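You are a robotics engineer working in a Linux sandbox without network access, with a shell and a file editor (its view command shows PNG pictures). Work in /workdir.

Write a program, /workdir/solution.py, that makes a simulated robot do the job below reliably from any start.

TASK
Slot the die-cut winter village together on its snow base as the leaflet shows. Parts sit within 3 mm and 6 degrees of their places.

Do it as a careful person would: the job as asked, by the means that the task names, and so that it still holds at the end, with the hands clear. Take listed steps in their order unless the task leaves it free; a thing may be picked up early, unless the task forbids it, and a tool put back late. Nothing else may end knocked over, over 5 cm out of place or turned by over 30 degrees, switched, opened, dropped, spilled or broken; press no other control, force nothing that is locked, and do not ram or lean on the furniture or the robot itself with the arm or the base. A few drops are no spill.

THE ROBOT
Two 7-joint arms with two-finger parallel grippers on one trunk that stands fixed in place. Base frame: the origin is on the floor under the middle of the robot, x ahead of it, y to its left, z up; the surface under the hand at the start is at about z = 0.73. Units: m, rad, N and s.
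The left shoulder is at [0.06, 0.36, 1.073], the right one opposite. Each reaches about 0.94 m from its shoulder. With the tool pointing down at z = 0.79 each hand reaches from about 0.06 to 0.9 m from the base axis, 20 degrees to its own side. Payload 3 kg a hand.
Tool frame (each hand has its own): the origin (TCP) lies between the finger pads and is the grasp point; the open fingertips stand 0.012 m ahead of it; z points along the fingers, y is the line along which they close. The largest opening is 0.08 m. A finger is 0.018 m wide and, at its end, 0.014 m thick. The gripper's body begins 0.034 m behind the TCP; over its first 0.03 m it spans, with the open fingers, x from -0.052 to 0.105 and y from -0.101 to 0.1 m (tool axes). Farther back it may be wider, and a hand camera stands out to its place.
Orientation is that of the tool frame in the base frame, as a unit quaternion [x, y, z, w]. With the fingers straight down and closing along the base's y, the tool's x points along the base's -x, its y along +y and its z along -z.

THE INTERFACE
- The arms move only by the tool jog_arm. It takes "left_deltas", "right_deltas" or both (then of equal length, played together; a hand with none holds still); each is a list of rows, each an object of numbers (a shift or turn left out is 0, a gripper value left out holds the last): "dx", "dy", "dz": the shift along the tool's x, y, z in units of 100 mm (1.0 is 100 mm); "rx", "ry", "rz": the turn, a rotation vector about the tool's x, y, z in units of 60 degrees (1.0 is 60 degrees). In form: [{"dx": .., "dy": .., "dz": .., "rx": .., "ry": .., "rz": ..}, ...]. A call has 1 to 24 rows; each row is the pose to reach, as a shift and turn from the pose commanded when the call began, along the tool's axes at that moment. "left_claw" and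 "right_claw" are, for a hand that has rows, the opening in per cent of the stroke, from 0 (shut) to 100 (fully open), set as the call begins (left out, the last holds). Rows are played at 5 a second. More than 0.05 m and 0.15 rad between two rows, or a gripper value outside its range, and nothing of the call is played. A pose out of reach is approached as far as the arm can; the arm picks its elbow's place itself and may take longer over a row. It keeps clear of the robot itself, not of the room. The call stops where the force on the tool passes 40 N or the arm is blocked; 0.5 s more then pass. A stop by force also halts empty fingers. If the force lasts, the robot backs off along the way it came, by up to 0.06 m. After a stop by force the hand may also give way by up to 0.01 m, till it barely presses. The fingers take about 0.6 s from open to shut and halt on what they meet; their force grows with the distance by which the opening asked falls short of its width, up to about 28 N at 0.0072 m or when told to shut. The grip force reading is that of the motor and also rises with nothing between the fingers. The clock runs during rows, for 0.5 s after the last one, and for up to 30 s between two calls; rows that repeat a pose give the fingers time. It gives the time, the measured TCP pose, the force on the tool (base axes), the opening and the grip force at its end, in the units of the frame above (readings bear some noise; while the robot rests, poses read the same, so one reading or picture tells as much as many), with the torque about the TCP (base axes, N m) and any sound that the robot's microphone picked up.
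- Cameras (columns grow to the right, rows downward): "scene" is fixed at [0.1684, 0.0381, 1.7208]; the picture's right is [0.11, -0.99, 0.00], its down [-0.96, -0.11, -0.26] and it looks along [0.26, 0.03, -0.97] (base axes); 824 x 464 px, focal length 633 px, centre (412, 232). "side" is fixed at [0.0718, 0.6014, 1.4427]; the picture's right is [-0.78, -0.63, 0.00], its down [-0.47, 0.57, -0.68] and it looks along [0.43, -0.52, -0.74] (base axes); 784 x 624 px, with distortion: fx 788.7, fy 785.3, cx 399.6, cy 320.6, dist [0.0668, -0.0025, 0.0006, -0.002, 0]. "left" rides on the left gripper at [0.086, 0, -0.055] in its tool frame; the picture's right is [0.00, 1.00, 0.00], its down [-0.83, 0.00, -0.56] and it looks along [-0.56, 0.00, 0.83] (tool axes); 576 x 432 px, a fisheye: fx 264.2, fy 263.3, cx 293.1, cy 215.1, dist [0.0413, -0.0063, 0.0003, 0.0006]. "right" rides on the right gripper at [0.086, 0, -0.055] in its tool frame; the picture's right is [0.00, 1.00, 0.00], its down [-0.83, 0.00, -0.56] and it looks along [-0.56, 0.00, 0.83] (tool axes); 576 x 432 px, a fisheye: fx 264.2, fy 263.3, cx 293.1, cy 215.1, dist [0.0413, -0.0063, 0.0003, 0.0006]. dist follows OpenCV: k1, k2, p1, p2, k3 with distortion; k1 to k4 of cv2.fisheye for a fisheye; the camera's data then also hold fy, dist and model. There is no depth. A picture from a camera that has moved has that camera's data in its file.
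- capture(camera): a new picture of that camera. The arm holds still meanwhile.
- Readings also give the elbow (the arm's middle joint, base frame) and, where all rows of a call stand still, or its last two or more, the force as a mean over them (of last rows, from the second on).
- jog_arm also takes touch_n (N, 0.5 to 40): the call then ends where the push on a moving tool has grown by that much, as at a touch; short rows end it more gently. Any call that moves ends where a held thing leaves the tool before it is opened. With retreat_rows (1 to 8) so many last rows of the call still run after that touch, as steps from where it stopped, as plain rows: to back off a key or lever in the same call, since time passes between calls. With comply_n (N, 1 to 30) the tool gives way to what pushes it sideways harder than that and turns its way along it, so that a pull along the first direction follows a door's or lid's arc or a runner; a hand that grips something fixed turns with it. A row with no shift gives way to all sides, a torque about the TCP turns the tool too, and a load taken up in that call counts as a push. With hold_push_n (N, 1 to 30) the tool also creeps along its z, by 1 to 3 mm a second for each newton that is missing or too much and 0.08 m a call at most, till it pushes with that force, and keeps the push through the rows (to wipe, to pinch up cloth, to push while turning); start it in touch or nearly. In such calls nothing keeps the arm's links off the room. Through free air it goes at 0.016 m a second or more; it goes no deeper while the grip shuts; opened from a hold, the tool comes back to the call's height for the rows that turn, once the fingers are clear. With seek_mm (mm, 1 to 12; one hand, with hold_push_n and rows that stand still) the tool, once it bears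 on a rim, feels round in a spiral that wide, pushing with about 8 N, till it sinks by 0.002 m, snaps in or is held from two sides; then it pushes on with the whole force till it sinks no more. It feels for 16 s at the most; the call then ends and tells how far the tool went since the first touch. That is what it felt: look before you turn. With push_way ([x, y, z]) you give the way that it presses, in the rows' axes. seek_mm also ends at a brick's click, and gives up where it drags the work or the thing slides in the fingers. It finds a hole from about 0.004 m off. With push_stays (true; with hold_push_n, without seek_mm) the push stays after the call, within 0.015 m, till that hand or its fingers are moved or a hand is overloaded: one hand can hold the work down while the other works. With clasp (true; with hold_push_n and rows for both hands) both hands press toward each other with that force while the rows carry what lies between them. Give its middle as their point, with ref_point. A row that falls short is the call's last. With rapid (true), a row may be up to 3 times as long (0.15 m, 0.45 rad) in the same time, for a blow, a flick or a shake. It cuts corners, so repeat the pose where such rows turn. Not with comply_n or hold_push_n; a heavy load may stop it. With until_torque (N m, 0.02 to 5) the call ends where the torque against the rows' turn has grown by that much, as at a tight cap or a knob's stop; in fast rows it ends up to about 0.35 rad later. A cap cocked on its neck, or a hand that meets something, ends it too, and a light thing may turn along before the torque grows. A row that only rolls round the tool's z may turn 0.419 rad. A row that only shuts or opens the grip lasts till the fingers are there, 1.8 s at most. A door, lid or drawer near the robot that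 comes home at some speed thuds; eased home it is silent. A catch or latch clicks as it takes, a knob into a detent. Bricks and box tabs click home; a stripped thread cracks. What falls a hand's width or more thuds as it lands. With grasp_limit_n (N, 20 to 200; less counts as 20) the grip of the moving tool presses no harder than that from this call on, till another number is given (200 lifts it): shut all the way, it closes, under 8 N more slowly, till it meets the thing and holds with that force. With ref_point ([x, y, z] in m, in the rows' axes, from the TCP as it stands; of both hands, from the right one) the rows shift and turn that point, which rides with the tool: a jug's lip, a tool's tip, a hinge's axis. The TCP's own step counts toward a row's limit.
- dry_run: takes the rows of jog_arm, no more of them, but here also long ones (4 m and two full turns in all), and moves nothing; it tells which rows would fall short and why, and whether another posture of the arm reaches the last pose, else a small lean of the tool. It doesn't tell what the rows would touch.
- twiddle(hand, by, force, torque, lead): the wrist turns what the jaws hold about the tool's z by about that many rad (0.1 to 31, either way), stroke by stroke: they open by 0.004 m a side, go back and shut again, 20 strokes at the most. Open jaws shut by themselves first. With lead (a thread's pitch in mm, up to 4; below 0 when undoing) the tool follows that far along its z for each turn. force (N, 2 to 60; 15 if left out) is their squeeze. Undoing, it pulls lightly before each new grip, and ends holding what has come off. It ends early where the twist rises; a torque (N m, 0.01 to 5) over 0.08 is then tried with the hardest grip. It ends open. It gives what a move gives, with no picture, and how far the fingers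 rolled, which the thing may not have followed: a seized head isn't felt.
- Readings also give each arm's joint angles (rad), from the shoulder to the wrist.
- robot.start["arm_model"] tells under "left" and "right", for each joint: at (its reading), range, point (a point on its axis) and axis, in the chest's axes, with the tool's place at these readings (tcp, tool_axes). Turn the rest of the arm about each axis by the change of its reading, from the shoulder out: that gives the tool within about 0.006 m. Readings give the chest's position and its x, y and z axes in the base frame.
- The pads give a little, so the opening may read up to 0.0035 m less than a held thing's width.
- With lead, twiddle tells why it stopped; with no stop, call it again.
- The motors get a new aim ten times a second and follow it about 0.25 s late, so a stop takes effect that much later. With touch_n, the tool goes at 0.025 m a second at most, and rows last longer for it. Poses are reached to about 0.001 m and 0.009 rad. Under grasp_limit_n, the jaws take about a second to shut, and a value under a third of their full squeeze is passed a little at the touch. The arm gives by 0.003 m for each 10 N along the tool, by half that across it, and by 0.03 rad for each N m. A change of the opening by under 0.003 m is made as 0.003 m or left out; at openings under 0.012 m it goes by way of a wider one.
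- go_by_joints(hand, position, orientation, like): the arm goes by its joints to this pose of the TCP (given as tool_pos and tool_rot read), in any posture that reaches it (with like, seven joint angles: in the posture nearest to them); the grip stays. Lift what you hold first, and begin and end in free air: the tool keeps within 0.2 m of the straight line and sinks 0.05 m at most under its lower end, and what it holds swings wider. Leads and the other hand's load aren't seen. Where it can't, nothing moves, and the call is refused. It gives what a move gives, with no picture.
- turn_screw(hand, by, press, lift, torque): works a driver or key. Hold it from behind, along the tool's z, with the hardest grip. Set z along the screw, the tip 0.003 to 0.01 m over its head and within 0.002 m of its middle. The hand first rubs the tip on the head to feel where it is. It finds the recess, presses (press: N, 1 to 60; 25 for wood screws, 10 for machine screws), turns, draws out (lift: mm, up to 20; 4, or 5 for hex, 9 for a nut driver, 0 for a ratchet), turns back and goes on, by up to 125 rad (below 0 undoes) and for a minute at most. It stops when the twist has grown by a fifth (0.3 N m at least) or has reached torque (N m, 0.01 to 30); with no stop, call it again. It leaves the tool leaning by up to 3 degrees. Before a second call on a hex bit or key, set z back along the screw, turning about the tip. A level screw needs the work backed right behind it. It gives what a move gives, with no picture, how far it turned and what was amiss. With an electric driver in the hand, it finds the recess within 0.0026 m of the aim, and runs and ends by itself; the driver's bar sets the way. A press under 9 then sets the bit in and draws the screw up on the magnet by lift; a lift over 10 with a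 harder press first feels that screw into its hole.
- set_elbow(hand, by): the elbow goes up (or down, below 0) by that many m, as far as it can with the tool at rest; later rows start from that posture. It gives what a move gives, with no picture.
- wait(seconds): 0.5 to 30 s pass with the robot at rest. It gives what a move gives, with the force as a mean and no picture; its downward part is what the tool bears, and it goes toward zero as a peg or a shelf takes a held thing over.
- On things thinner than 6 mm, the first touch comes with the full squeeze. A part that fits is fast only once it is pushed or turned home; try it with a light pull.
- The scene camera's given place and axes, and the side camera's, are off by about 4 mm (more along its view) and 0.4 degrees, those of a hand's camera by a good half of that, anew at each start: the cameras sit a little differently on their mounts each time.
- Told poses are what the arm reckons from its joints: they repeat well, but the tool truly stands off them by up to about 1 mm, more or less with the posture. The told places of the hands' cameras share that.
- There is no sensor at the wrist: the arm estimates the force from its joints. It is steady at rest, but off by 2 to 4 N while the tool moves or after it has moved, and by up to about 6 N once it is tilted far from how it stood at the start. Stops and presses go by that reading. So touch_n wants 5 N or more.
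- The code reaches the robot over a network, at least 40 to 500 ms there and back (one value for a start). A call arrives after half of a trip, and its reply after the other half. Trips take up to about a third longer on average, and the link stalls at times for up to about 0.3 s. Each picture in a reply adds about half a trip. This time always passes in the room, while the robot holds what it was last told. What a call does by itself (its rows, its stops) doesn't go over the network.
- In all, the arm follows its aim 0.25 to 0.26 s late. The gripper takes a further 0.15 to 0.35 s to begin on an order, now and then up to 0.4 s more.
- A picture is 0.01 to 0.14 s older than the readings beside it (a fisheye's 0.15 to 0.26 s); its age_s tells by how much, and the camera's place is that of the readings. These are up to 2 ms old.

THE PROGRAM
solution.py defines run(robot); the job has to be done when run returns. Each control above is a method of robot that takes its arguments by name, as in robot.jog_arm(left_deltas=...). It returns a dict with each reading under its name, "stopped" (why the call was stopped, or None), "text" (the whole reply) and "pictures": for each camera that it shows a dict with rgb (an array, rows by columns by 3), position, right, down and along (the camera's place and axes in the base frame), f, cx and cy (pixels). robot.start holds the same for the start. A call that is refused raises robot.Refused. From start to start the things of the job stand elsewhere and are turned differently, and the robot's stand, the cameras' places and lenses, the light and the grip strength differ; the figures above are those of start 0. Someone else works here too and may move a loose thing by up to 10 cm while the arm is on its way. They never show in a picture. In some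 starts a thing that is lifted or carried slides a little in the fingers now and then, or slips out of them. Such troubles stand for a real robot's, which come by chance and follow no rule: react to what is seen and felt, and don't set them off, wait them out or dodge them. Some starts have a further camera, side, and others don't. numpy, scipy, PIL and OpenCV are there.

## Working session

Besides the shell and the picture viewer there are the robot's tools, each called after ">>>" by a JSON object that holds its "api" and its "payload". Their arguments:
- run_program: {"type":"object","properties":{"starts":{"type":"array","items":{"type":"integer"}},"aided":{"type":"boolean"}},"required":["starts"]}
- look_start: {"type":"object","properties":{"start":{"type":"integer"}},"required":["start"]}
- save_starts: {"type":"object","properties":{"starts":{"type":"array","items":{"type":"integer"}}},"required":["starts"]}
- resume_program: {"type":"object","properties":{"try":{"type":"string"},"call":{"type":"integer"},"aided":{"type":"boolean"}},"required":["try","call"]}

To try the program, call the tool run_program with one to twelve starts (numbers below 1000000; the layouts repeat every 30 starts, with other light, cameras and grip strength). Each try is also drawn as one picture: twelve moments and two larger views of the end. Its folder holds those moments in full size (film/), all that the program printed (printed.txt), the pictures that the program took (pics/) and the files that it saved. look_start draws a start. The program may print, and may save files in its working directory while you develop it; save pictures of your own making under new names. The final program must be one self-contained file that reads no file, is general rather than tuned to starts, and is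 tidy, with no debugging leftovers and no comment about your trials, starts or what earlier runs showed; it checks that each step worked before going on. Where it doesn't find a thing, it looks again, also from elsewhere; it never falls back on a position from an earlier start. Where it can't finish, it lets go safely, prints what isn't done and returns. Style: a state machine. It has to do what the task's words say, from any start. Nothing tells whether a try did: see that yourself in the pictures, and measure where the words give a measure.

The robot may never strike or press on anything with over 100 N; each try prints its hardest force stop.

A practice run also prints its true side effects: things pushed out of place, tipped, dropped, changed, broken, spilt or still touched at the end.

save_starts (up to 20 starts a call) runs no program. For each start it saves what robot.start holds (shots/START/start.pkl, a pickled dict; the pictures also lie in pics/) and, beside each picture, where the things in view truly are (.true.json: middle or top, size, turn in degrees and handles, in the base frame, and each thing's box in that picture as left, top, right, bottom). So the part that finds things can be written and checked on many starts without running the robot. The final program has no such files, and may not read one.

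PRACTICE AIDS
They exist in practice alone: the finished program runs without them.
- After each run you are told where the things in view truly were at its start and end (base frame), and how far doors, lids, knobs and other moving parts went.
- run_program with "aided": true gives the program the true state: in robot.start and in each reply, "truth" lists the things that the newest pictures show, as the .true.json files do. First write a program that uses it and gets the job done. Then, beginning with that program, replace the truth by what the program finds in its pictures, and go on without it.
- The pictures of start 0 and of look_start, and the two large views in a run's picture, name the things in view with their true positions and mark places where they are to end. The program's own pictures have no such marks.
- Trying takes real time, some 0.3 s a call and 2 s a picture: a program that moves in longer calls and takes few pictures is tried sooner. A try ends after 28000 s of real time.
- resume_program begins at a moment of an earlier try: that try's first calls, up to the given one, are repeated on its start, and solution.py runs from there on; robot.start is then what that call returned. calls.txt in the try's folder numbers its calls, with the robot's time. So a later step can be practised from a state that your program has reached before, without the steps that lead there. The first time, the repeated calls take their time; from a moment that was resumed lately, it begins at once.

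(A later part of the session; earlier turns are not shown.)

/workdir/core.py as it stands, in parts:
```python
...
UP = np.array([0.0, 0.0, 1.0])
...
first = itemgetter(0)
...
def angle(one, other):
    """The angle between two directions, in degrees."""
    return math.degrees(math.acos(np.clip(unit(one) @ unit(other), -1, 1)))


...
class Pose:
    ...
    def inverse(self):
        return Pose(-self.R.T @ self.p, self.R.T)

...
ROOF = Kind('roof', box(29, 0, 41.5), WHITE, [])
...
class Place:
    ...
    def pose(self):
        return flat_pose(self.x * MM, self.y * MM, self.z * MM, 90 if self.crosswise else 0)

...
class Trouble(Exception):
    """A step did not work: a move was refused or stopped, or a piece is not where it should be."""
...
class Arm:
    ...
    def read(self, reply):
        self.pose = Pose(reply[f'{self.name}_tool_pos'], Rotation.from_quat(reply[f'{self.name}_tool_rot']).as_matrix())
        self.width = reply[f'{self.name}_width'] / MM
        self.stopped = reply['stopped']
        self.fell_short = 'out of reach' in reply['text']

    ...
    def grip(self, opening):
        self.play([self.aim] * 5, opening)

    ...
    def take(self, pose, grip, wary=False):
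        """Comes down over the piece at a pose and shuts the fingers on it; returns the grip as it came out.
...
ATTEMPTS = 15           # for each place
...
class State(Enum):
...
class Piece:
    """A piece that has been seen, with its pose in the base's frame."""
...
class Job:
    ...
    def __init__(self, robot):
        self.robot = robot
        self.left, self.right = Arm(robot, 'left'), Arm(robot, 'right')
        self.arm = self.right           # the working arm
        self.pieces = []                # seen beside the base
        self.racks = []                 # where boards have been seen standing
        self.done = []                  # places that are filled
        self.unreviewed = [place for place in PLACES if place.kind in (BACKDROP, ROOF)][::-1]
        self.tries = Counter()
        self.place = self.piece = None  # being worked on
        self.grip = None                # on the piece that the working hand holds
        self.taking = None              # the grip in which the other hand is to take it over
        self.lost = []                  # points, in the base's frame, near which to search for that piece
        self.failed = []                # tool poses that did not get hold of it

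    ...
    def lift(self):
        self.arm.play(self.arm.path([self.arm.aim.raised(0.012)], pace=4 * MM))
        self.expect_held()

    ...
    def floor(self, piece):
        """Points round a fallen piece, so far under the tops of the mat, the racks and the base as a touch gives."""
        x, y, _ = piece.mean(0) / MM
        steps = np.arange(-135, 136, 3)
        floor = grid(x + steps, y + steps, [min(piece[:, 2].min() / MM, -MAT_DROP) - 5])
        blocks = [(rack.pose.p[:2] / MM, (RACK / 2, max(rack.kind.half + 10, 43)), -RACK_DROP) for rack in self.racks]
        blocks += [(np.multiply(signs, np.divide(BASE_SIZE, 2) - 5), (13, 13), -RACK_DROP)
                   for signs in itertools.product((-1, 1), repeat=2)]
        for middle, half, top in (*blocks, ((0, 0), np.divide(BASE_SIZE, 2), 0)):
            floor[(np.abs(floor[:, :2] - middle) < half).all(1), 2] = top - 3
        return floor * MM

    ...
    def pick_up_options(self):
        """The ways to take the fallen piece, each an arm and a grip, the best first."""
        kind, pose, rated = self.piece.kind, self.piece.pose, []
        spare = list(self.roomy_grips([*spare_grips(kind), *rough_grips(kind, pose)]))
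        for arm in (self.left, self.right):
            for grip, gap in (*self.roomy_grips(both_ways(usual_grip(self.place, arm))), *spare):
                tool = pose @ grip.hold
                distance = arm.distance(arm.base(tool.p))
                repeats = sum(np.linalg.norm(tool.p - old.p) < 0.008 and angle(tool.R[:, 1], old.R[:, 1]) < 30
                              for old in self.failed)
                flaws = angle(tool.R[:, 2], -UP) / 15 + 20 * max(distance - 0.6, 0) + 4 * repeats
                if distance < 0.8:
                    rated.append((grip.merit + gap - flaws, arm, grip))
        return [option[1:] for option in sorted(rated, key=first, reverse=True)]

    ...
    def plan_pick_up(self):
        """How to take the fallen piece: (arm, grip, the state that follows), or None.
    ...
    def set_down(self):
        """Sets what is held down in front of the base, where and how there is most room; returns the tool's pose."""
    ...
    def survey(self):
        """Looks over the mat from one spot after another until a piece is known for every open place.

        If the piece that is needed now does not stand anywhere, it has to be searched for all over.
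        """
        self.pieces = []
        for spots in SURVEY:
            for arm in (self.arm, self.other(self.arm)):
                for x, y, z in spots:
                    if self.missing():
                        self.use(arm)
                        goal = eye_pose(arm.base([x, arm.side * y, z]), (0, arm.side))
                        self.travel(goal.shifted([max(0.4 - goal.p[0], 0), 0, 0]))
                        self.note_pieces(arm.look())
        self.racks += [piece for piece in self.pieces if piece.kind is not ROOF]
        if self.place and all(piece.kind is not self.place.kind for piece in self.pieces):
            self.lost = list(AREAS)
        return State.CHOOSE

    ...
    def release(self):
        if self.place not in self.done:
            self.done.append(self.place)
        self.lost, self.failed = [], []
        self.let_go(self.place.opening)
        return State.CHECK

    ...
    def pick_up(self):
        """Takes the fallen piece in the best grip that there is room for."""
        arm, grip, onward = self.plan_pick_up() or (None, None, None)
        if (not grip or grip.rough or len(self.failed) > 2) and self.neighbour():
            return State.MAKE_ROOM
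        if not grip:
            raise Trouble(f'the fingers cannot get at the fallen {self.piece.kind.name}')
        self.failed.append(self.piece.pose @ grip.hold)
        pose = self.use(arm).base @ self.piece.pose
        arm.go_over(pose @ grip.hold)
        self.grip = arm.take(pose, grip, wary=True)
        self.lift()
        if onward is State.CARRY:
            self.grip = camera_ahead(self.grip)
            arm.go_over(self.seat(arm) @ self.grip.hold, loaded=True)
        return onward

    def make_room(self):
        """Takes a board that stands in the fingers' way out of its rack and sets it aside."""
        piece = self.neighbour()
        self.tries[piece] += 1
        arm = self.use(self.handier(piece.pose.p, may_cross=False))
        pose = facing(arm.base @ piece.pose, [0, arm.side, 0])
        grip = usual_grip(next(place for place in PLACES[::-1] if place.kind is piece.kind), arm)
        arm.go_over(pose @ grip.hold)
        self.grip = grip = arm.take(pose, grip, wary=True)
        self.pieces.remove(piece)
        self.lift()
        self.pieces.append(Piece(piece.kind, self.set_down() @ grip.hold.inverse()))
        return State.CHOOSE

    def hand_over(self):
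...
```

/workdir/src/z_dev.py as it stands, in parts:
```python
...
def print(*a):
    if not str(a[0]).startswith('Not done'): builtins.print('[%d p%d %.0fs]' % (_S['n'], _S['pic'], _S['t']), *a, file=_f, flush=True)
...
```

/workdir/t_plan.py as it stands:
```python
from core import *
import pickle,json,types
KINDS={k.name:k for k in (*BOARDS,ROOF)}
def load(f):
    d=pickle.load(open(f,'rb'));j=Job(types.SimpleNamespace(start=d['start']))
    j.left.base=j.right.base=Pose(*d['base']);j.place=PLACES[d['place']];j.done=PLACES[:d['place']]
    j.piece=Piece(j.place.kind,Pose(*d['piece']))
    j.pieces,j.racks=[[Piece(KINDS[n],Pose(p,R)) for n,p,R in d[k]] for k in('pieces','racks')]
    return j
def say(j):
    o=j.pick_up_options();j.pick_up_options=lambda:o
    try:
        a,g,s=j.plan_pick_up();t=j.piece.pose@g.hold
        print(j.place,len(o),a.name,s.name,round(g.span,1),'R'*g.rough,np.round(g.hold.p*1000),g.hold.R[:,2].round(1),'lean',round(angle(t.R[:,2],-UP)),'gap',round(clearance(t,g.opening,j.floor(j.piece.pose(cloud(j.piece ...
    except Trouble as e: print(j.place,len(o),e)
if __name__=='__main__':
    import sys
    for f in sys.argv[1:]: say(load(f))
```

View /workdir/v/a.png

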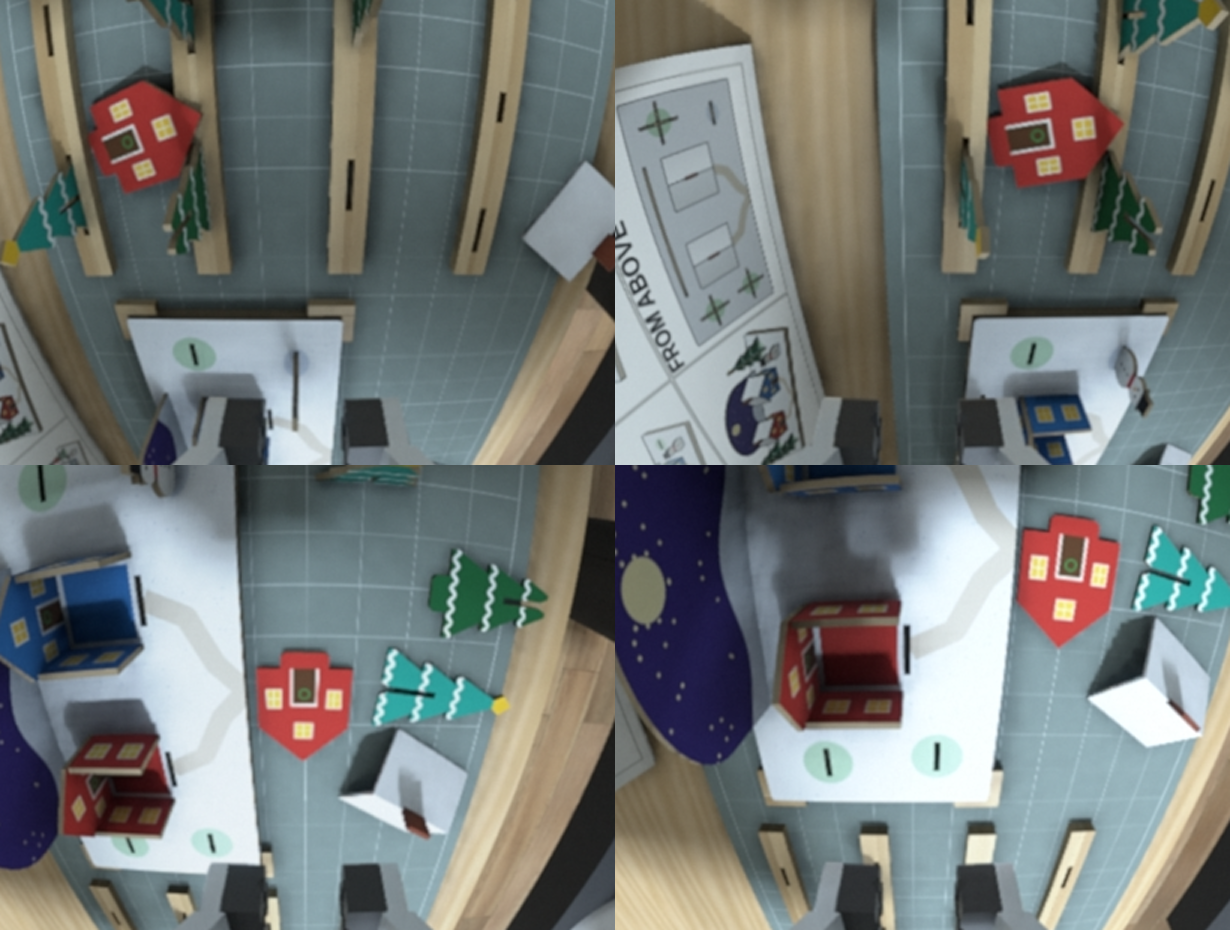

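```bash
cd /workdir && python - <<'E'
def sub(f,a,b,n=1):
    p='src/'+f; s=open(p).read(); assert s.count(a)==n,(f,a,s.count(a)); open(p,'w').write(s.replace(a,b))
sub('j_job.py',"floor[(np.abs(floor[:, :2] - middle) < half).all(1), 2] = top - 3","floor[(np.abs(floor[:, :2] - middle) - half < 2).all(1), 2] = top - 3")
sub('j_job.py','''                repeats = sum(np.linalg.norm(tool.p - old.p) < 0.008 and angle(tool.R[:, 1], old.R[:, 1]) < 30
                              for old in self.failed)
                flaws = angle(tool.R[:, 2], -UP) / 15 + 20 * max(distance - 0.6, 0) + 4 * repeats
''','''                repeats = sum(max(1 - np.linalg.norm(tool.p - old.p) / 0.014, 0) for old in self.failed
                              if abs(tool.R[:, 1] @ old.R[:, 1]) > 0.85)
                flaws = angle(tool.R[:, 2], -UP) / 15 + 20 * max(distance - 0.6, 0) + 7 * repeats
''')
sub('j_job.py','''        if not grip:
            raise Trouble(f'the fingers cannot get at the fallen {self.piece.kind.name}')
''','''        if not grip:
            print(f'The fingers cannot get at the fallen {self.piece.kind.name}.')
            self.tries[self.place] += ATTEMPTS // 3
            return State.SURVEY
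''')
sub('j_job.py','''        if self.place and all(piece.kind is not self.place.kind for piece in self.pieces):
''','''        if self.place and not self.lost and all(piece.kind is not self.place.kind for piece in self.pieces):
''')
sub('j_job.py','''        self.pieces.append(Piece(piece.kind, self.set_down() @ grip.hold.inverse()))
''','''        self.pieces.append(Piece(piece.kind, self.set_down() @ grip.hold.inverse()))
        self.failed = []
''')
sub('j_job.py',"self.failed = []                # tool poses that did not get hold of it","self.failed = []                # tool poses in which it has been tried to pick it up")
E
./build.sh;  awk 'length>120{print FILENAME":"FNR": "length}' core.py; export OMP_NUM_THREADS=1; python - <<'E'
from t_plan import *
import glob
for f in ['runs/028_start6/plan239.pkl','runs/028_start8/plan220.pkl']:
    for k in range(3):
        if k==0: F=[]
        j=load(f); j.failed=list(F); o=j.pick_up_options(); j.pick_up_options=lambda:o
        a,g,s=j.plan_pick_up(); print(len(o),a.name,s.name,round(g.span,1),g.rough,np.round(g.hold.p*1000),g.hold.R[:,2].round(1)); F.append(j.piece.pose@g.hold)
j=load('runs/028_start6/plan419.pkl'); j.pieces=[p for p in j.pieces if not(p.pose.p[0]<-.11 and p.kind is not ROOF and abs(p.pose.p[1])<.06)]; say(j)
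E
```

```text
6 right PUT_DOWN 52.4 True [10.  1. 27.] [-1. -0.  0.]
6 right PUT_DOWN 37.2 True [12.  0. 39.] [-1.   0.1 -0.2]
6 right PUT_DOWN 52.4 True [10.  1. 27.] [-1. -0.  0.]
132 left HAND_OVER 24 False [12.  0. -3.] [-0.9  0.   0.4]
132 left HAND_OVER 24 False [12.  0. -3.] [-0.9  0.   0.4]
132 left HAND_OVER 24 False [12.  0. -3.] [-0.9  0.   0.4]
red gable at (-18.5, 48) 206 left PUT_DOWN 64.5  [10.  0. 24.] [-1.  0.  0.] lean 0 gap 3.4 14.3
```

```bash
cd /workdir && python - <<'E'
def sub(f,a,b,n=1):
    p='src/'+f; s=open(p).read(); assert s.count(a)==n,(f,a,s.count(a)); open(p,'w').write(s.replace(a,b))
sub('j_job.py',"                if distance < 0.8:\n","                if distance < 0.8 and repeats < 0.8:\n")
sub('j_job.py','''        """The ways to take the fallen piece, each an arm and a grip, the best first."""''','''        """The ways to take the fallen piece that have not failed yet, each an arm and a grip, the best first."""''')
sub('j_job.py',"self.failed = []                # tool poses in which it has been tried to pick it up","self.failed = []                # tool poses that did not get hold of it")
sub('j_job.py','''        self.grip = arm.take(pose, grip, wary=True)
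        self.lift()
        if onward''','''        self.grip = arm.take(pose, grip, wary=True)
        self.lift()
        self.failed = []
        if onward''')
sub('j_job.py','''        self.lost, self.failed = [], []
''','''        self.lost = []
''')
sub('j_job.py','''            self.tries[self.place] += ATTEMPTS // 3
            return State.SURVEY
        self.failed.append''','''            self.tries[self.place] += ATTEMPTS // 5
            self.failed = []
            return State.SURVEY
        self.failed.append''')
E
./build.sh;  awk 'length>120{print FILENAME":"FNR": "length}' core.py; export OMP_NUM_THREADS=1; python - <<'E'
from t_plan import *
for f in ['runs/028_start8/plan220.pkl']:
    for k in range(4):
        if k==0: F=[]
        j=load(f); j.failed=list(F); o=j.pick_up_options(); j.pick_up_options=lambda:o
        a,g,s=j.plan_pick_up(); print(len(o),a.name,s.name,round(g.span,1),g.rough,np.round(g.hold.p*1000),g.hold.R[:,2].round(1)); F.append(j.piece.pose@g.hold)
E
echo "RANDOM.update(n=3, among=[6,7,8,9,12,13,14], part=(0.25,0.55), salt=5)" >> solution.py; python -c "import solution" && rm -f out.txt; cp -r src src_029
```

```text
132 left HAND_OVER 24 False [12.  0. -3.] [-0.9  0.   0.4]
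130 right PUT_DOWN 27.2 True [10. -0. 45.] [-1.   0.  -0.2]
124 right PUT_DOWN 34.8 True [11. -3. 33.] [-1.   0.  -0.2]
102 right PUT_DOWN 41.5 True [ 10. -12.  36.] [-0.9  0.2 -0.2]
```

>>> {"api": "run_program", "payload": {"starts": [6,12,17,28], "aided": true}}

```text
start 6: the program ran to its end; ended at 1418 s after 722 calls; force stops 0; side effects: none; picture: runs/029_start6/film.png
truly, at the start (base frame, m): night sky backdrop middle [0.61, 0.317, 0.798], turned -90.0 degrees; red cottage side middle [0.4, 0.36, 0.768], turned -90.0 degrees; red cottage gable middle [0.47, 0.274, 0.78], turned -90.0 degrees; red cottage side middle [0.4, -0.272, 0.768], turned -90.0 degrees; red cottage gable middle [0.61, -0.25, 0.78], turned -90.0 degrees; blue cottage side middle [0.4, 0.274, 0.768], turned -90.0 degrees; blue cottage gable middle [0.54, 0.36, 0.78], turned -90.0 degrees; blue cottage side middle [0.4, -0.142, 0.768], turned -90.0 degrees; blue cottage gable middle [0.47, -0.164, 0.78], turned -90.0 degrees; green forked fir half middle [0.47, 0.36, 0.78], turned -90.0 degrees; teal starred fir half middle [0.54, 0.274, 0.786], turned -90.0 degrees; green forked fir half middle [0.54, -0.164, 0.78], turned -90.0 degrees; teal starred fir half middle [0.61, -0.164, 0.786], turned -90.0 degrees; green forked fir half middle [0.47, -0.25, 0.78], turned -90.0 degrees; teal starred fir half middle [0.54, -0.25, 0.786], turned -90.0 degrees; board snowman middle [0.4, -0.207, 0.776], turned -90.0 degrees
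truly, at the end (base frame, m): night sky backdrop middle [0.588, 0.055, 0.8], turned -90.0 degrees; red cottage side middle [0.539, 0.125, 0.77], turned 0.0 degrees; red cottage gable middle [0.561, 0.103, 0.782], turned -90.0 degrees; red cottage side middle [0.539, 0.08, 0.77], turned 180.0 degrees; red cottage gable middle [0.516, 0.103, 0.782], turned 90.0 degrees; blue cottage side middle [0.538, 0.029, 0.77], turned 0.0 degrees; blue cottage gable middle [0.516, 0.006, 0.782], turned 90.0 degrees; blue cottage side middle [0.538, -0.016, 0.77], turned -180.0 degrees; blue cottage gable middle [0.561, 0.006, 0.782], turned -90.0 degrees; green forked fir half middle [0.561, 0.166, 0.782], turned -90.0 degrees; teal starred fir half middle [0.561, 0.166, 0.797], turned 0.0 degrees; green forked fir half middle [0.561, -0.058, 0.782], turned -90.0 degrees; teal starred fir half middle [0.561, -0.058, 0.797], turned 180.0 degrees; green forked fir half middle [0.501, 0.162, 0.782], turned 90.0 degrees; teal starred fir half middle [0.5, 0.162, 0.797], turned -180.0 degrees; board snowman middle [0.497, -0.051, 0.778], turned -90.0 degrees

start 12: the program ran to its end; ended at 1294 s after 622 calls; force stops 0; side effects: none; picture: runs/029_start12/film.png
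truly, at the start (base frame, m): night sky backdrop middle [0.56, 0.317, 0.798], turned -90.0 degrees; red cottage side middle [0.35, 0.36, 0.768], turned -90.0 degrees; red cottage gable middle [0.42, 0.274, 0.78], turned -90.0 degrees; red cottage side middle [0.35, -0.272, 0.768], turned -90.0 degrees; red cottage gable middle [0.56, -0.25, 0.78], turned -90.0 degrees; blue cottage side middle [0.35, 0.274, 0.768], turned -90.0 degrees; blue cottage gable middle [0.49, 0.36, 0.78], turned -90.0 degrees; blue cottage side middle [0.35, -0.142, 0.768], turned -90.0 degrees; blue cottage gable middle [0.42, -0.164, 0.78], turned -90.0 degrees; green forked fir half middle [0.42, 0.36, 0.78], turned -90.0 degrees; teal starred fir half middle [0.49, 0.274, 0.786], turned -90.0 degrees; green forked fir half middle [0.49, -0.164, 0.78], turned -90.0 degrees; teal starred fir half middle [0.56, -0.164, 0.786], turned -90.0 degrees; green forked fir half middle [0.42, -0.25, 0.78], turned -90.0 degrees; teal starred fir half middle [0.49, -0.25, 0.786], turned -90.0 degrees; board snowman middle [0.35, -0.207, 0.776], turned -90.0 degrees
truly, at the end (base frame, m): night sky backdrop middle [0.538, 0.055, 0.8], turned -90.0 degrees; red cottage side middle [0.489, 0.126, 0.77], turned 0.0 degrees; red cottage gable middle [0.511, 0.103, 0.782], turned -90.0 degrees; red cottage side middle [0.489, 0.081, 0.77], turned 180.0 degrees; red cottage gable middle [0.466, 0.104, 0.782], turned 90.0 degrees; blue cottage side middle [0.489, 0.03, 0.77], turned 0.0 degrees; blue cottage gable middle [0.466, 0.007, 0.782], turned -90.0 degrees; blue cottage side middle [0.489, -0.015, 0.77], turned 180.0 degrees; blue cottage gable middle [0.511, 0.007, 0.782], turned -90.0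 degrees; green forked fir half middle [0.451, 0.164, 0.782], turned -90.0 degrees; teal starred fir half middle [0.51, 0.167, 0.797], turned 0.0 degrees; green forked fir half middle [0.511, 0.167, 0.782], turned -90.0 degrees; teal starred fir half middle [0.511, -0.056, 0.797], turned 179.0 degrees; green forked fir half middle [0.511, -0.056, 0.782], turned -90.0 degrees; teal starred fir half middle [0.451, 0.163, 0.797], turned 180.0 degrees; board snowman middle [0.447, -0.051, 0.778], turned -90.0 degrees

start 17: the program ran to its end; ended at 1394 s after 688 calls; force stops 0; side effects: none; picture: runs/029_start17/film.png
truly, at the start (base frame, m): night sky backdrop middle [0.66, 0.217, 0.798], turned -90.0 degrees; red cottage side middle [0.45, 0.26, 0.768], turned -90.0 degrees; red cottage gable middle [0.52, 0.174, 0.78], turned -90.0 degrees; red cottage side middle [0.45, -0.372, 0.768], turned -90.0 degrees; red cottage gable middle [0.66, -0.35, 0.78], turned -90.0 degrees; blue cottage side middle [0.45, 0.174, 0.768], turned -90.0 degrees; blue cottage gable middle [0.59, 0.26, 0.78], turned -90.0 degrees; blue cottage side middle [0.45, -0.242, 0.768], turned -90.0 degrees; blue cottage gable middle [0.52, -0.264, 0.78], turned -90.0 degrees; green forked fir half middle [0.52, 0.26, 0.78], turned -90.0 degrees; teal starred fir half middle [0.59, 0.174, 0.786], turned -90.0 degrees; green forked fir half middle [0.59, -0.264, 0.78], turned -90.0 degrees; teal starred fir half middle [0.66, -0.264, 0.786], turned -90.0 degrees; green forked fir half middle [0.52, -0.35, 0.78], turned -90.0 degrees; teal starred fir half middle [0.59, -0.35, 0.786], turned -90.0 degrees; board snowman middle [0.45, -0.307, 0.776], turned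 -90.0 degrees
truly, at the end (base frame, m): night sky backdrop middle [0.638, -0.045, 0.8], turned -90.0 degrees; red cottage side middle [0.589, 0.025, 0.77], turned 0.0 degrees; red cottage gable middle [0.611, 0.003, 0.782], turned -90.0 degrees; red cottage side middle [0.589, -0.02, 0.77], turned 180.0 degrees; red cottage gable middle [0.566, 0.003, 0.782], turned -90.0 degrees; blue cottage side middle [0.588, -0.07, 0.77], turned 0.0 degrees; blue cottage gable middle [0.611, -0.093, 0.782], turned 90.0 degrees; blue cottage side middle [0.589, -0.115, 0.77], turned 180.0 degrees; blue cottage gable middle [0.566, -0.093, 0.782], turned 90.0 degrees; green forked fir half middle [0.61, 0.067, 0.782], turned -90.0 degrees; teal starred fir half middle [0.61, 0.067, 0.797], turned 0.0 degrees; green forked fir half middle [0.611, -0.157, 0.782], turned -90.0 degrees; teal starred fir half middle [0.611, -0.157, 0.797], turned -180.0 degrees; green forked fir half middle [0.55, 0.063, 0.782], turned -90.0 degrees; teal starred fir half middle [0.55, 0.063, 0.797], turned 180.0 degrees; board snowman middle [0.547, -0.151, 0.778], turned -90.0 degrees

start 28: the program ran to its end; ended at 1345 s after 621 calls; force stops 0; side effects: none; picture: runs/029_start28/film.png
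truly, at the start (base frame, m): night sky backdrop middle [0.66, 0.317, 0.798], turned -90.0 degrees; red cottage side middle [0.45, 0.36, 0.768], turned -90.0 degrees; red cottage gable middle [0.52, 0.274, 0.78], turned -90.0 degrees; red cottage side middle [0.45, -0.272, 0.768], turned -90.0 degrees; red cottage gable middle [0.66, -0.25, 0.78], turned -90.0 degrees; blue cottage side middle [0.45, 0.274, 0.768], turned -90.0 degrees; blue cottage gable middle [0.59, 0.36, 0.78], turned -90.0 degrees; blue cottage side middle [0.45, -0.142, 0.768], turned -90.0 degrees; blue cottage gable middle [0.52, -0.164, 0.78], turned -90.0 degrees; green forked fir half middle [0.52, 0.36, 0.78], turned -90.0 degrees; teal starred fir half middle [0.59, 0.274, 0.786], turned -90.0 degrees; green forked fir half middle [0.59, -0.164, 0.78], turned -90.0 degrees; teal starred fir half middle [0.66, -0.164, 0.786], turned -90.0 degrees; green forked fir half middle [0.52, -0.25, 0.78], turned -90.0 degrees; teal starred fir half middle [0.59, -0.25, 0.786], turned -90.0 degrees; board snowman middle [0.45, -0.207, 0.776], turned -90.0 degrees
truly, at the end (base frame, m): night sky backdrop middle [0.638, 0.055, 0.8], turned -90.0 degrees; red cottage side middle [0.589, 0.126, 0.77], turned 0.0 degrees; red cottage gable middle [0.611, 0.103, 0.782], turned -89.0 degrees; red cottage side middle [0.589, 0.081, 0.77], turned 180.0 degrees; red cottage gable middle [0.566, 0.103, 0.782], turned -90.0 degrees; blue cottage side middle [0.589, 0.03, 0.77], turned 0.0 degrees; blue cottage gable middle [0.566, 0.007, 0.782], turned -90.0 degrees; blue cottage side middle [0.589, -0.015, 0.77], turned 180.0 degrees; blue cottage gable middle [0.611, 0.007, 0.782], turned -89.0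 degrees; green forked fir half middle [0.611, 0.167, 0.782], turned -90.0 degrees; teal starred fir half middle [0.611, 0.168, 0.797], turned 0.0 degrees; green forked fir half middle [0.611, -0.057, 0.782], turned -90.0 degrees; teal starred fir half middle [0.611, -0.057, 0.797], turned 180.0 degrees; green forked fir half middle [0.551, 0.163, 0.782], turned 90.0 degrees; teal starred fir half middle [0.551, 0.163, 0.797], turned -180.0 degrees; board snowman middle [0.547, -0.05, 0.778], turned -90.0 degrees
```

```bash
cd /workdir; for s in 6 12 17 28; do echo "== $s"; grep 'DROP\|PLAN\|MAKE_ROOM\|[A-Z_]\{5,\}:\|SHOVED\|ADJUST\|ELBOW\|Trace\|cannot\|still\|leant' runs/029_start$s/out.txt | grep -v 'no longer held' | sed 's/ hold .* lean/ lean/' | cut -c1-110; done; ls runs/029_start6 runs/029_start6/film
```

```text
== 6
[112 p17 192s] INSERT: the backdrop does not go in
[135 p22 255s] PLAN backdrop at (53, 0) left span 20 lean 4 gap 20.0 
[319 p48 596s] DROP 8 red gable at (-18.5, 48) [0.566, -0.087, 0.909]
[334 p53 631s] PLAN red gable at (-18.5, 48) right span 48.0 lean 2 gap 2.6 
[381 p58 730s] DROP 9 blue gable at (-18.5, -48) [0.526, 0.152, 0.905]
[396 p63 771s] PLAN blue gable at (-18.5, -48) left span 48.0 lean 1 gap PUT_DOWN 
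[427 p68 868s] PLAN blue gable at (-18.5, -48) right span 48.0 lean 0 gap 13.0 
[498 p78 1003s] CARRY: stopped in row 15 (left hand): the held thing left the tool; the commanded pose is now 
[519 p84 1033s] PLAN roof at (4, -48) left span 3.0 lean 11 gap CARRY 
[590 p93 1153s] DROP 14 forked fir half at (-34, 108) [0.481, -0.073, 0.904]
[605 p98 1200s] PLAN forked fir half at (-34, 108) right span 35.0 lean 0 gap 7.0 
[714 p114 1406s] ADJUST backdrop at (53, 0)
== 12
[181 p34 343s] DROP 6 red gable at (26.5, 48) [0.484, 0.151, 0.93]
[196 p39 379s] PLAN red gable at (26.5, 48) right span 48.0 lean 12 gap 15.5 
[264 p47 519s] DROP 8 red gable at (-18.5, 48) [0.503, -0.032, 0.908]
[279 p52 555s] PLAN red gable at (-18.5, 48) right span 31.2 lean 0 gap PUT_DOWN ROUGH
[294 p52 600s] MAKE_ROOM forked fir half [-120.0, 24.0, -3.0]
[308 p57 635s] PLAN red gable at (-18.5, 48) right span 48.0 lean 13 gap PUT_DOWN 
[338 p62 724s] PLAN red gable at (-18.5, 48) left span 48.0 lean 12 gap 2.6 
[452 p78 944s] DROP 12 forked fir half at (26, 112) [0.486, 0.152, 0.89]
[467 p83 992s] PLAN forked fir half at (26, 112) right span 44.0 lean 0 gap 14.0 
[614 p105 1281s] ADJUST backdrop at (53, 0)
== 17
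[200 p36 364s] DROP 7 blue gable at (26.5, -48) [0.598, -0.117, 0.931]
[235 p43 469s] CARRY: the left arm would have to stick its elbow out
[257 p48 520s] PLAN blue gable at (26.5, -48) right span 3.0 lean 11 gap CARRY 
[363 p70 743s] PLAN blue gable at (-18.5, -48) right span 3.0 lean 3 gap 20.0 
[458 p83 918s] DROP 12 forked fir half at (26, 112) [0.587, 0.114, 0.9]
[473 p88 965s] PLAN forked fir half at (26, 112) right span 35.0 lean 14 gap 13.0 
[541 p96 1098s] DROP 14 forked fir half at (-34, 108) [0.533, -0.172, 0.904]
[556 p101 1146s] PLAN forked fir half at (-34, 108) right span 35.0 lean 10 gap 7.0 
[680 p117 1382s] ADJUST backdrop at (53, 0)
== 28
[320 p54 593s] DROP 12 forked fir half at (26, 112) [0.589, 0.216, 0.9]
[335 p59 643s] PLAN forked fir half at (26, 112) left span 35.0 lean 15 gap PUT_DOWN 
[365 p64 742s] PLAN forked fir half at (26, 112) right span 35.0 lean 0 gap 13.0 
[413 p69 846s] DROP 13 forked fir half at (26, -112) [0.612, -0.058, 0.865]
[429 p74 898s] PLAN forked fir half at (26, -112) left span 29.8 lean 22 gap 10.5 
[436 p74 931s] PICK_UP: the piece is not between the fingers
[453 p79 986s] PLAN forked fir half at (26, -112) left span 35.0 lean 22 gap 13.0 
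[501 p84 1089s] DROP 14 forked fir half at (-34, 108) [0.538, -0.015, 0.905]
[516 p89 1138s] PLAN forked fir half at (-34, 108) right span 35.0 lean 0 gap 7.0 
runs/029_start6:
calls.txt
film
film.png
log.pkl
out.txt
pics
plan135.pkl
plan334.pkl
plan396.pkl
plan427.pkl
plan519.pkl
plan605.pkl
printed.txt
solution.py

runs/029_start6/film:
00_0s.png
01_37s.png
02_95s.png
03_136s.png
04_194s.png
05_345s.png
06_482s.png
07_741s.png
08_884s.png
09_1033s.png
10_1278s.png
11_1418s.png
```

View /workdir/runs/029_start6/film.png

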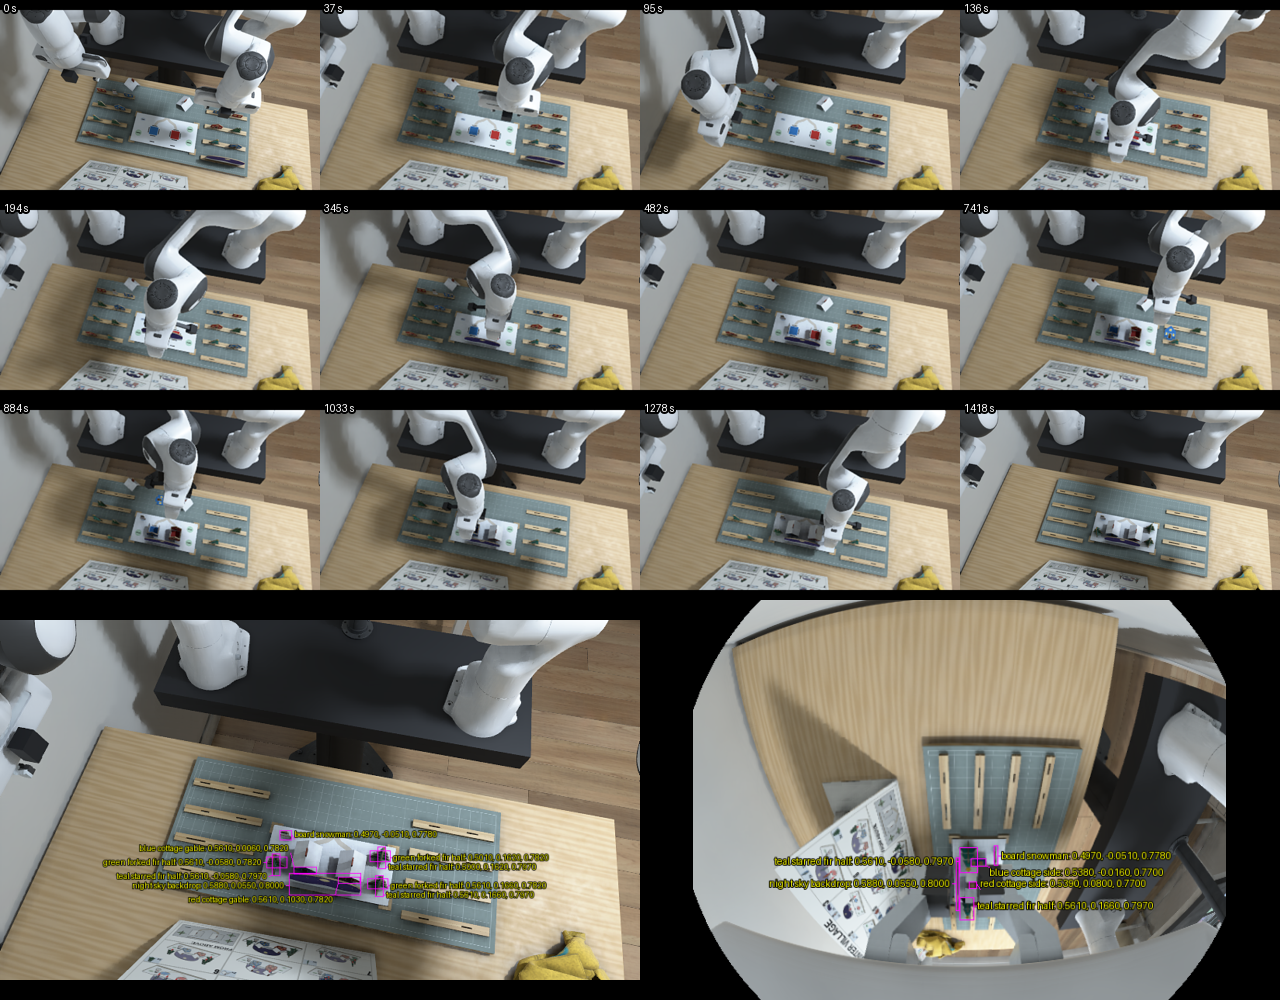

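```bash
cd /workdir && cat build.sh && wc -l src/*.py && diff -r src src_029 && echo same && ls runs | tail -8
```

```text
#!/bin/bash
cd /workdir; cat src/[a-y]_*.py > core.py
if [ "$1" = final ]; then cp core.py solution.py; else cat core.py src/z_dev.py > solution.py; fi
    94 src/a_head.py
   153 src/b_kit.py
    67 src/c_picture.py
   118 src/d_base.py
   147 src/e_pieces.py
    94 src/f_roofs.py
   176 src/g_fallen.py
   199 src/h_arm.py
   155 src/i_grips.py
   687 src/j_job.py
   114 src/z_dev.py
  2004 total
same
028_start21
028_start22
028_start6
028_start8
029_start12
029_start17
029_start28
029_start6
```

```bash
cd /workdir && cat src/a_head.py src/b_kit.py
```

```text
"""Slots the die-cut winter village together on its snow base, in the leaflet's order."""
import itertools
import math
from collections import Counter
from contextlib import suppress
from dataclasses import dataclass, replace
from enum import Enum, auto
from functools import lru_cache, partial
from operator import itemgetter

import cv2
import numpy as np
from scipy.ndimage import gaussian_filter1d, maximum_filter
from scipy.optimize import least_squares
from scipy.spatial.transform import Rotation

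MM = 0.001
UP = np.array([0.0, 0.0, 1.0])
LEVEL, ANY = (2, 3, 4), (0, 1, 2, 3, 4, 5)      # freedoms of a pose, see Pose.changed
first = itemgetter(0)


def turn(axis, degrees):
    return Rotation.from_euler(axis, degrees, degrees=True).as_matrix()


def rotation(vector):
    return Rotation.from_rotvec(vector).as_matrix()


def rotvec(matrix):
    return Rotation.from_matrix(matrix).as_rotvec()


def unit(vector):
    return np.asarray(vector) / np.linalg.norm(vector)


def angle(one, other):
    """The angle between two directions, in degrees."""
    return math.degrees(math.acos(np.clip(unit(one) @ unit(other), -1, 1)))


def grid(*axes):
    """All points with coordinates from the three axes, as rows."""
    return np.stack(np.meshgrid(*axes, indexing='ij'), -1).reshape(-1, 3)


class Pose:
    """A rigid placement: position p and rotation matrix R."""

    def __init__(self, p=(0, 0, 0), R=np.eye(3)):
        self.p = np.array(p, float)
        self.R = np.array(R, float)

    def __matmul__(self, other):
        return Pose(self.p + self.R @ other.p, self.R @ other.R)

    def __call__(self, points):
        return np.asarray(points) @ self.R.T + self.p

    def inverse(self):
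        return Pose(-self.R.T @ self.p, self.R.T)

    def shifted(self, by):
        return Pose(self.p + by, self.R)

    def raised(self, by):
        return Pose(self.p + UP * by, self.R)

    def at_height(self, z):
        return Pose([self.p[0], self.p[1], z], self.R)

    def changed(self, free, amounts, lever):
        """Turned about (0 to 2) and shifted along (3 to 5) the listed own axes, by millimetres at the lever's end."""
        change = np.zeros(6)
        change[list(free)] = amounts
        return self @ Pose(change[3:] * MM, rotation(change[:3] / lever))

    @property
    def yaw(self):
        return math.degrees(math.atan2(self.R[1, 0], self.R[0, 0]))


def flat_pose(x, y, z, yaw):
    return Pose([x, y, z], turn('z', yaw))


HALF_TURN = flat_pose(0, 0, 0, 180)


def facing(pose, way):
    """The pose or its half turn, whichever has its y axis toward `way`: a piece is the same both ways round."""
    return pose if pose.R[:, 1] @ way >= 0 else pose @ HALF_TURN


# ---------------------------------------------------------------- the kit, in millimetres
# The base's frame has x toward the backdrop, y to the left and its origin on the middle of its top.
# A piece's frame has x across the board, y along it and its origin on the middle of its standing edge.

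BASE_SIZE = (130, 280)
SQUARE = 36.2
COTTAGES = {'red': (4, 48), 'blue': (4, -48)}
BOARD, SLOT = 3.0, 3.15
TAB_DEPTH = 8.5
RACK = 19.0         # a rack's width
RACK_DROP = 2.2     # from the base's top down to a rack's top
MAT_DROP = 10.3     # from the base's top down to the mat

MAT, SNOW, NEUTRAL = (120, 140, 140), (235, 235, 240), (160, 160, 145)
RED, BLUE, GREEN, TEAL = (175, 45, 40), (45, 105, 175), (28, 85, 40), (35, 140, 125)
WHITE, GLASS, DOOR, GOLD = (210, 215, 215), (200, 175, 80), (65, 48, 30), (195, 165, 40)
NIGHT, MOON, HAT, BRICK = (54, 44, 108), (220, 218, 165), (22, 24, 28), (130, 62, 48)


def on_base(point):
    """Whether a point in the base's frame lies over the base or its corner blocks."""
    return bool((np.abs(point[:2]) < (np.array(BASE_SIZE) / 2 + 20) * MM).all())


def box(half, bottom, top, at=0.0):
    return [(at - half, bottom), (at + half, bottom), (at + half, top), (at - half, top)]


def oval(half, height, middle):
    t = np.linspace(0, 2 * np.pi, 48, endpoint=False)
    return np.stack([half * np.cos(t), middle + height * np.sin(t)], 1)


def mirrored(right_half):
    return [*right_half, *[(-u, h) for u, h in right_half[::-1]]]


def wave(half, middle, swing, period, phase=1):
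    u = np.linspace(-half, half, 101)
    return np.stack([u, middle + phase * swing * np.cos(2 * np.pi * u / period)], 1)


def garland(middle, swing, period):
    line = wave(22, middle, swing, period)
    return np.concatenate([line + (0, 1.2), line[::-1] - (0, 1.2)]), WHITE


def window(at, half, bottom, top):
    return [(box(half, bottom, top, at), WHITE), (box(half - 1, bottom + 1, top - 1, at), GLASS)]


@dataclass(eq=False)
class Kind:
    """A kind of piece: its outline, its ground colour and the shapes printed on both its faces."""
    name: str
    outline: list
    colour: tuple
    motifs: list
    tabs: tuple = ()        # offset along the piece and length of each tab

    def __post_init__(self):
        self.half, self.height = np.max(self.outline, 0)
        self.middle = UP * self.height / 2 * MM
        self.sunk = 0.0 if self.tabs else TAB_DEPTH     # how far its standing edge lies under the top of its rack


def gable(name, colour):
    doors = [(box(7, 0, 21.4), WHITE), (box(5.6, 0, 19.3), DOOR)]
    windows = window(0, 5, 30.4, 41.6) + window(15.5, 4.2, 10.4, 22.8) + window(-15.5, 4.2, 10.4, 22.8)
    return Kind(name, mirrored([(24, 0), (24, 34), (0, 56)]), colour, doors + windows, ((0, 24),))


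def side(name, colour):
    windows = window(9.6, 5.6, 9.6, 23.8) + window(-9.6, 5.6, 9.6, 23.8)
    return Kind(name, box(20.5, 0, 32), colour, windows, ((0, 24),))


FIR_TIERS = [(22, 0), (12, 20), (17.5, 20), (7.5, 40), (13, 40)]
BACKDROP = Kind('backdrop', [(75, 0), *oval(75, 46, 46)[:25], (-75, 0)], NIGHT,
                [(oval(10.1, 10.1, 73.7), MOON), ([*wave(75, 20.7, 6.5, 87), (75, 0), (-75, 0)], WHITE)],
                ((45, 20), (-45, 20)))
SNOWMAN = Kind('snowman', mirrored([(8, 0), (12, 5), (13, 11), (12, 17), (6.5, 22.5), (9, 28), (9, 33), (7, 37.5),
                                    (9, 38), (9, 39.5), (6, 39.5), (6, 47.5)]), WHITE,
               [(box(9, 37.7, 48), HAT), (box(7, 21.2, 24.4), RED), (box(1, 32, 33.6, 3), HAT),
                (box(1, 32, 33.6, -3), HAT), *[(box(0.8, h - 0.8, h + 0.8), HAT) for h in (6.6, 11.6, 16.6)]],
               ((0, 13),))
SIDES = {'red': side('red side', RED), 'blue': side('blue side', BLUE)}
GABLES = {'red': gable('red gable', RED), 'blue': gable('blue gable', BLUE)}
FORKED = Kind('forked fir half', mirrored([*FIR_TIERS, (5.5, 56), (3, 56), (1.6, 53), (1.6, 29)]), GREEN,
              [garland(2.8, 0.7, 7.3), garland(22.8, 0.7, 7.6), garland(42.4, 0.7, 11.3)], ((0, 18.1),))
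STARRED = Kind('starred fir half', mirrored([(1.6, 29), (1.6, 0), *FIR_TIERS, (2.7, 65.3), (5.7, 71), (0, 78)]), TEAL,
               [garland(2.5, 1, 8.5), garland(22.1, 1, 8.5), garland(42.1, 1, 8.3), (box(6, 65.3, 78), GOLD)])
ROOF = Kind('roof', box(29, 0, 41.5), WHITE, [])
BOARDS = (BACKDROP, SNOWMAN, *SIDES.values(), *GABLES.values(), FORKED, STARRED)

ROOF_SPAN, RIDGE, CHIMNEY = 29.2, 27.7, 8.0
CHIMNEY_MIDDLE = UP * (RIDGE + ROOF.height) / 2 * MM
PANEL = Kind('roof panel', box(ROOF.half, 0, math.hypot(ROOF_SPAN, RIDGE)), WHITE, [])
PANELS = [Pose(UP * RIDGE * MM, turn('z', yaw) @ turn('y', angle(UP, (ROOF_SPAN, 0, -RIDGE)))) for yaw in (0, 180)]
ROOF_SEAT = 30.0    # height of a seated roof's eaves over the base


@dataclass(eq=False)
class Place:
    """Where a piece belongs on the base, and how the hand holds it so as to clear what stands there by then."""
    kind: Kind
    x: float
    y: float
    grip: float                 # the TCP's height on the piece
    crosswise: bool = False
    z: float = 0.0
    aside: float = 0.0          # the TCP's offset along the piece, toward the hand's camera
    lean: float = 0.0           # the hand's lean in degrees, away from the base's middle
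    detour: float = 0.0         # offset in x while the piece sinks past its neighbours' ends
    opening: float = 12.0       # of the fingers, to let go

    @property
    def pose(self):
        return flat_pose(self.x * MM, self.y * MM, self.z * MM, 90 if self.crosswise else 0)

    @property
    def entry(self):
        """The height over its seat at which the piece, coming down, is first beside another one or over its slot."""
        return FORKED.height if self.kind is STARRED else 24 if self.kind is ROOF else 34 if self.detour else 12

    @property
    def guided(self):
        """The height over its seat below which the piece finds the rest of its way when it is let go."""
        return 24 if self.kind is STARRED else 14 if self.kind is ROOF else TAB_DEPTH - 3

    def camera_side(self, arm_side):
        """Along y, the side on which the hand's camera rides: the arm's own, but outward next to the backdrop."""
        return np.sign(self.y) if self.x > 20 and self.y else arm_side

    def __str__(self):
        return f'{self.kind.name} at ({self.x:g}, {self.y:g})'


FIRS = ((26, 112), (26, -112), (-34, 108))
PLACES = [
    Place(BACKDROP, 53, 0, 86),
    Place(SNOWMAN, -38, -106, 45),
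    *[Place(SIDES[colour], x, y + math.copysign(22.5, y * out), 30, crosswise=True, aside=9)
      for colour, (x, y) in COTTAGES.items() for out in (1, -1)],
    *[Place(GABLES[colour], x + 22.5, y, 59, lean=20, detour=2, opening=7)
      for colour, (x, y) in COTTAGES.items()],
    *[Place(GABLES[colour], x - 22.5, y, 58, lean=9, detour=-2) for colour, (x, y) in COTTAGES.items()],
    *[Place(ROOF, x, y, 42.5, crosswise=True, z=ROOF_SEAT) for x, y in COTTAGES.values()],
    *[Place(FORKED, x, y, 52) for x, y in FIRS],
    *[Place(STARRED, x, y, 72, crosswise=True) for x, y in FIRS],
]
```

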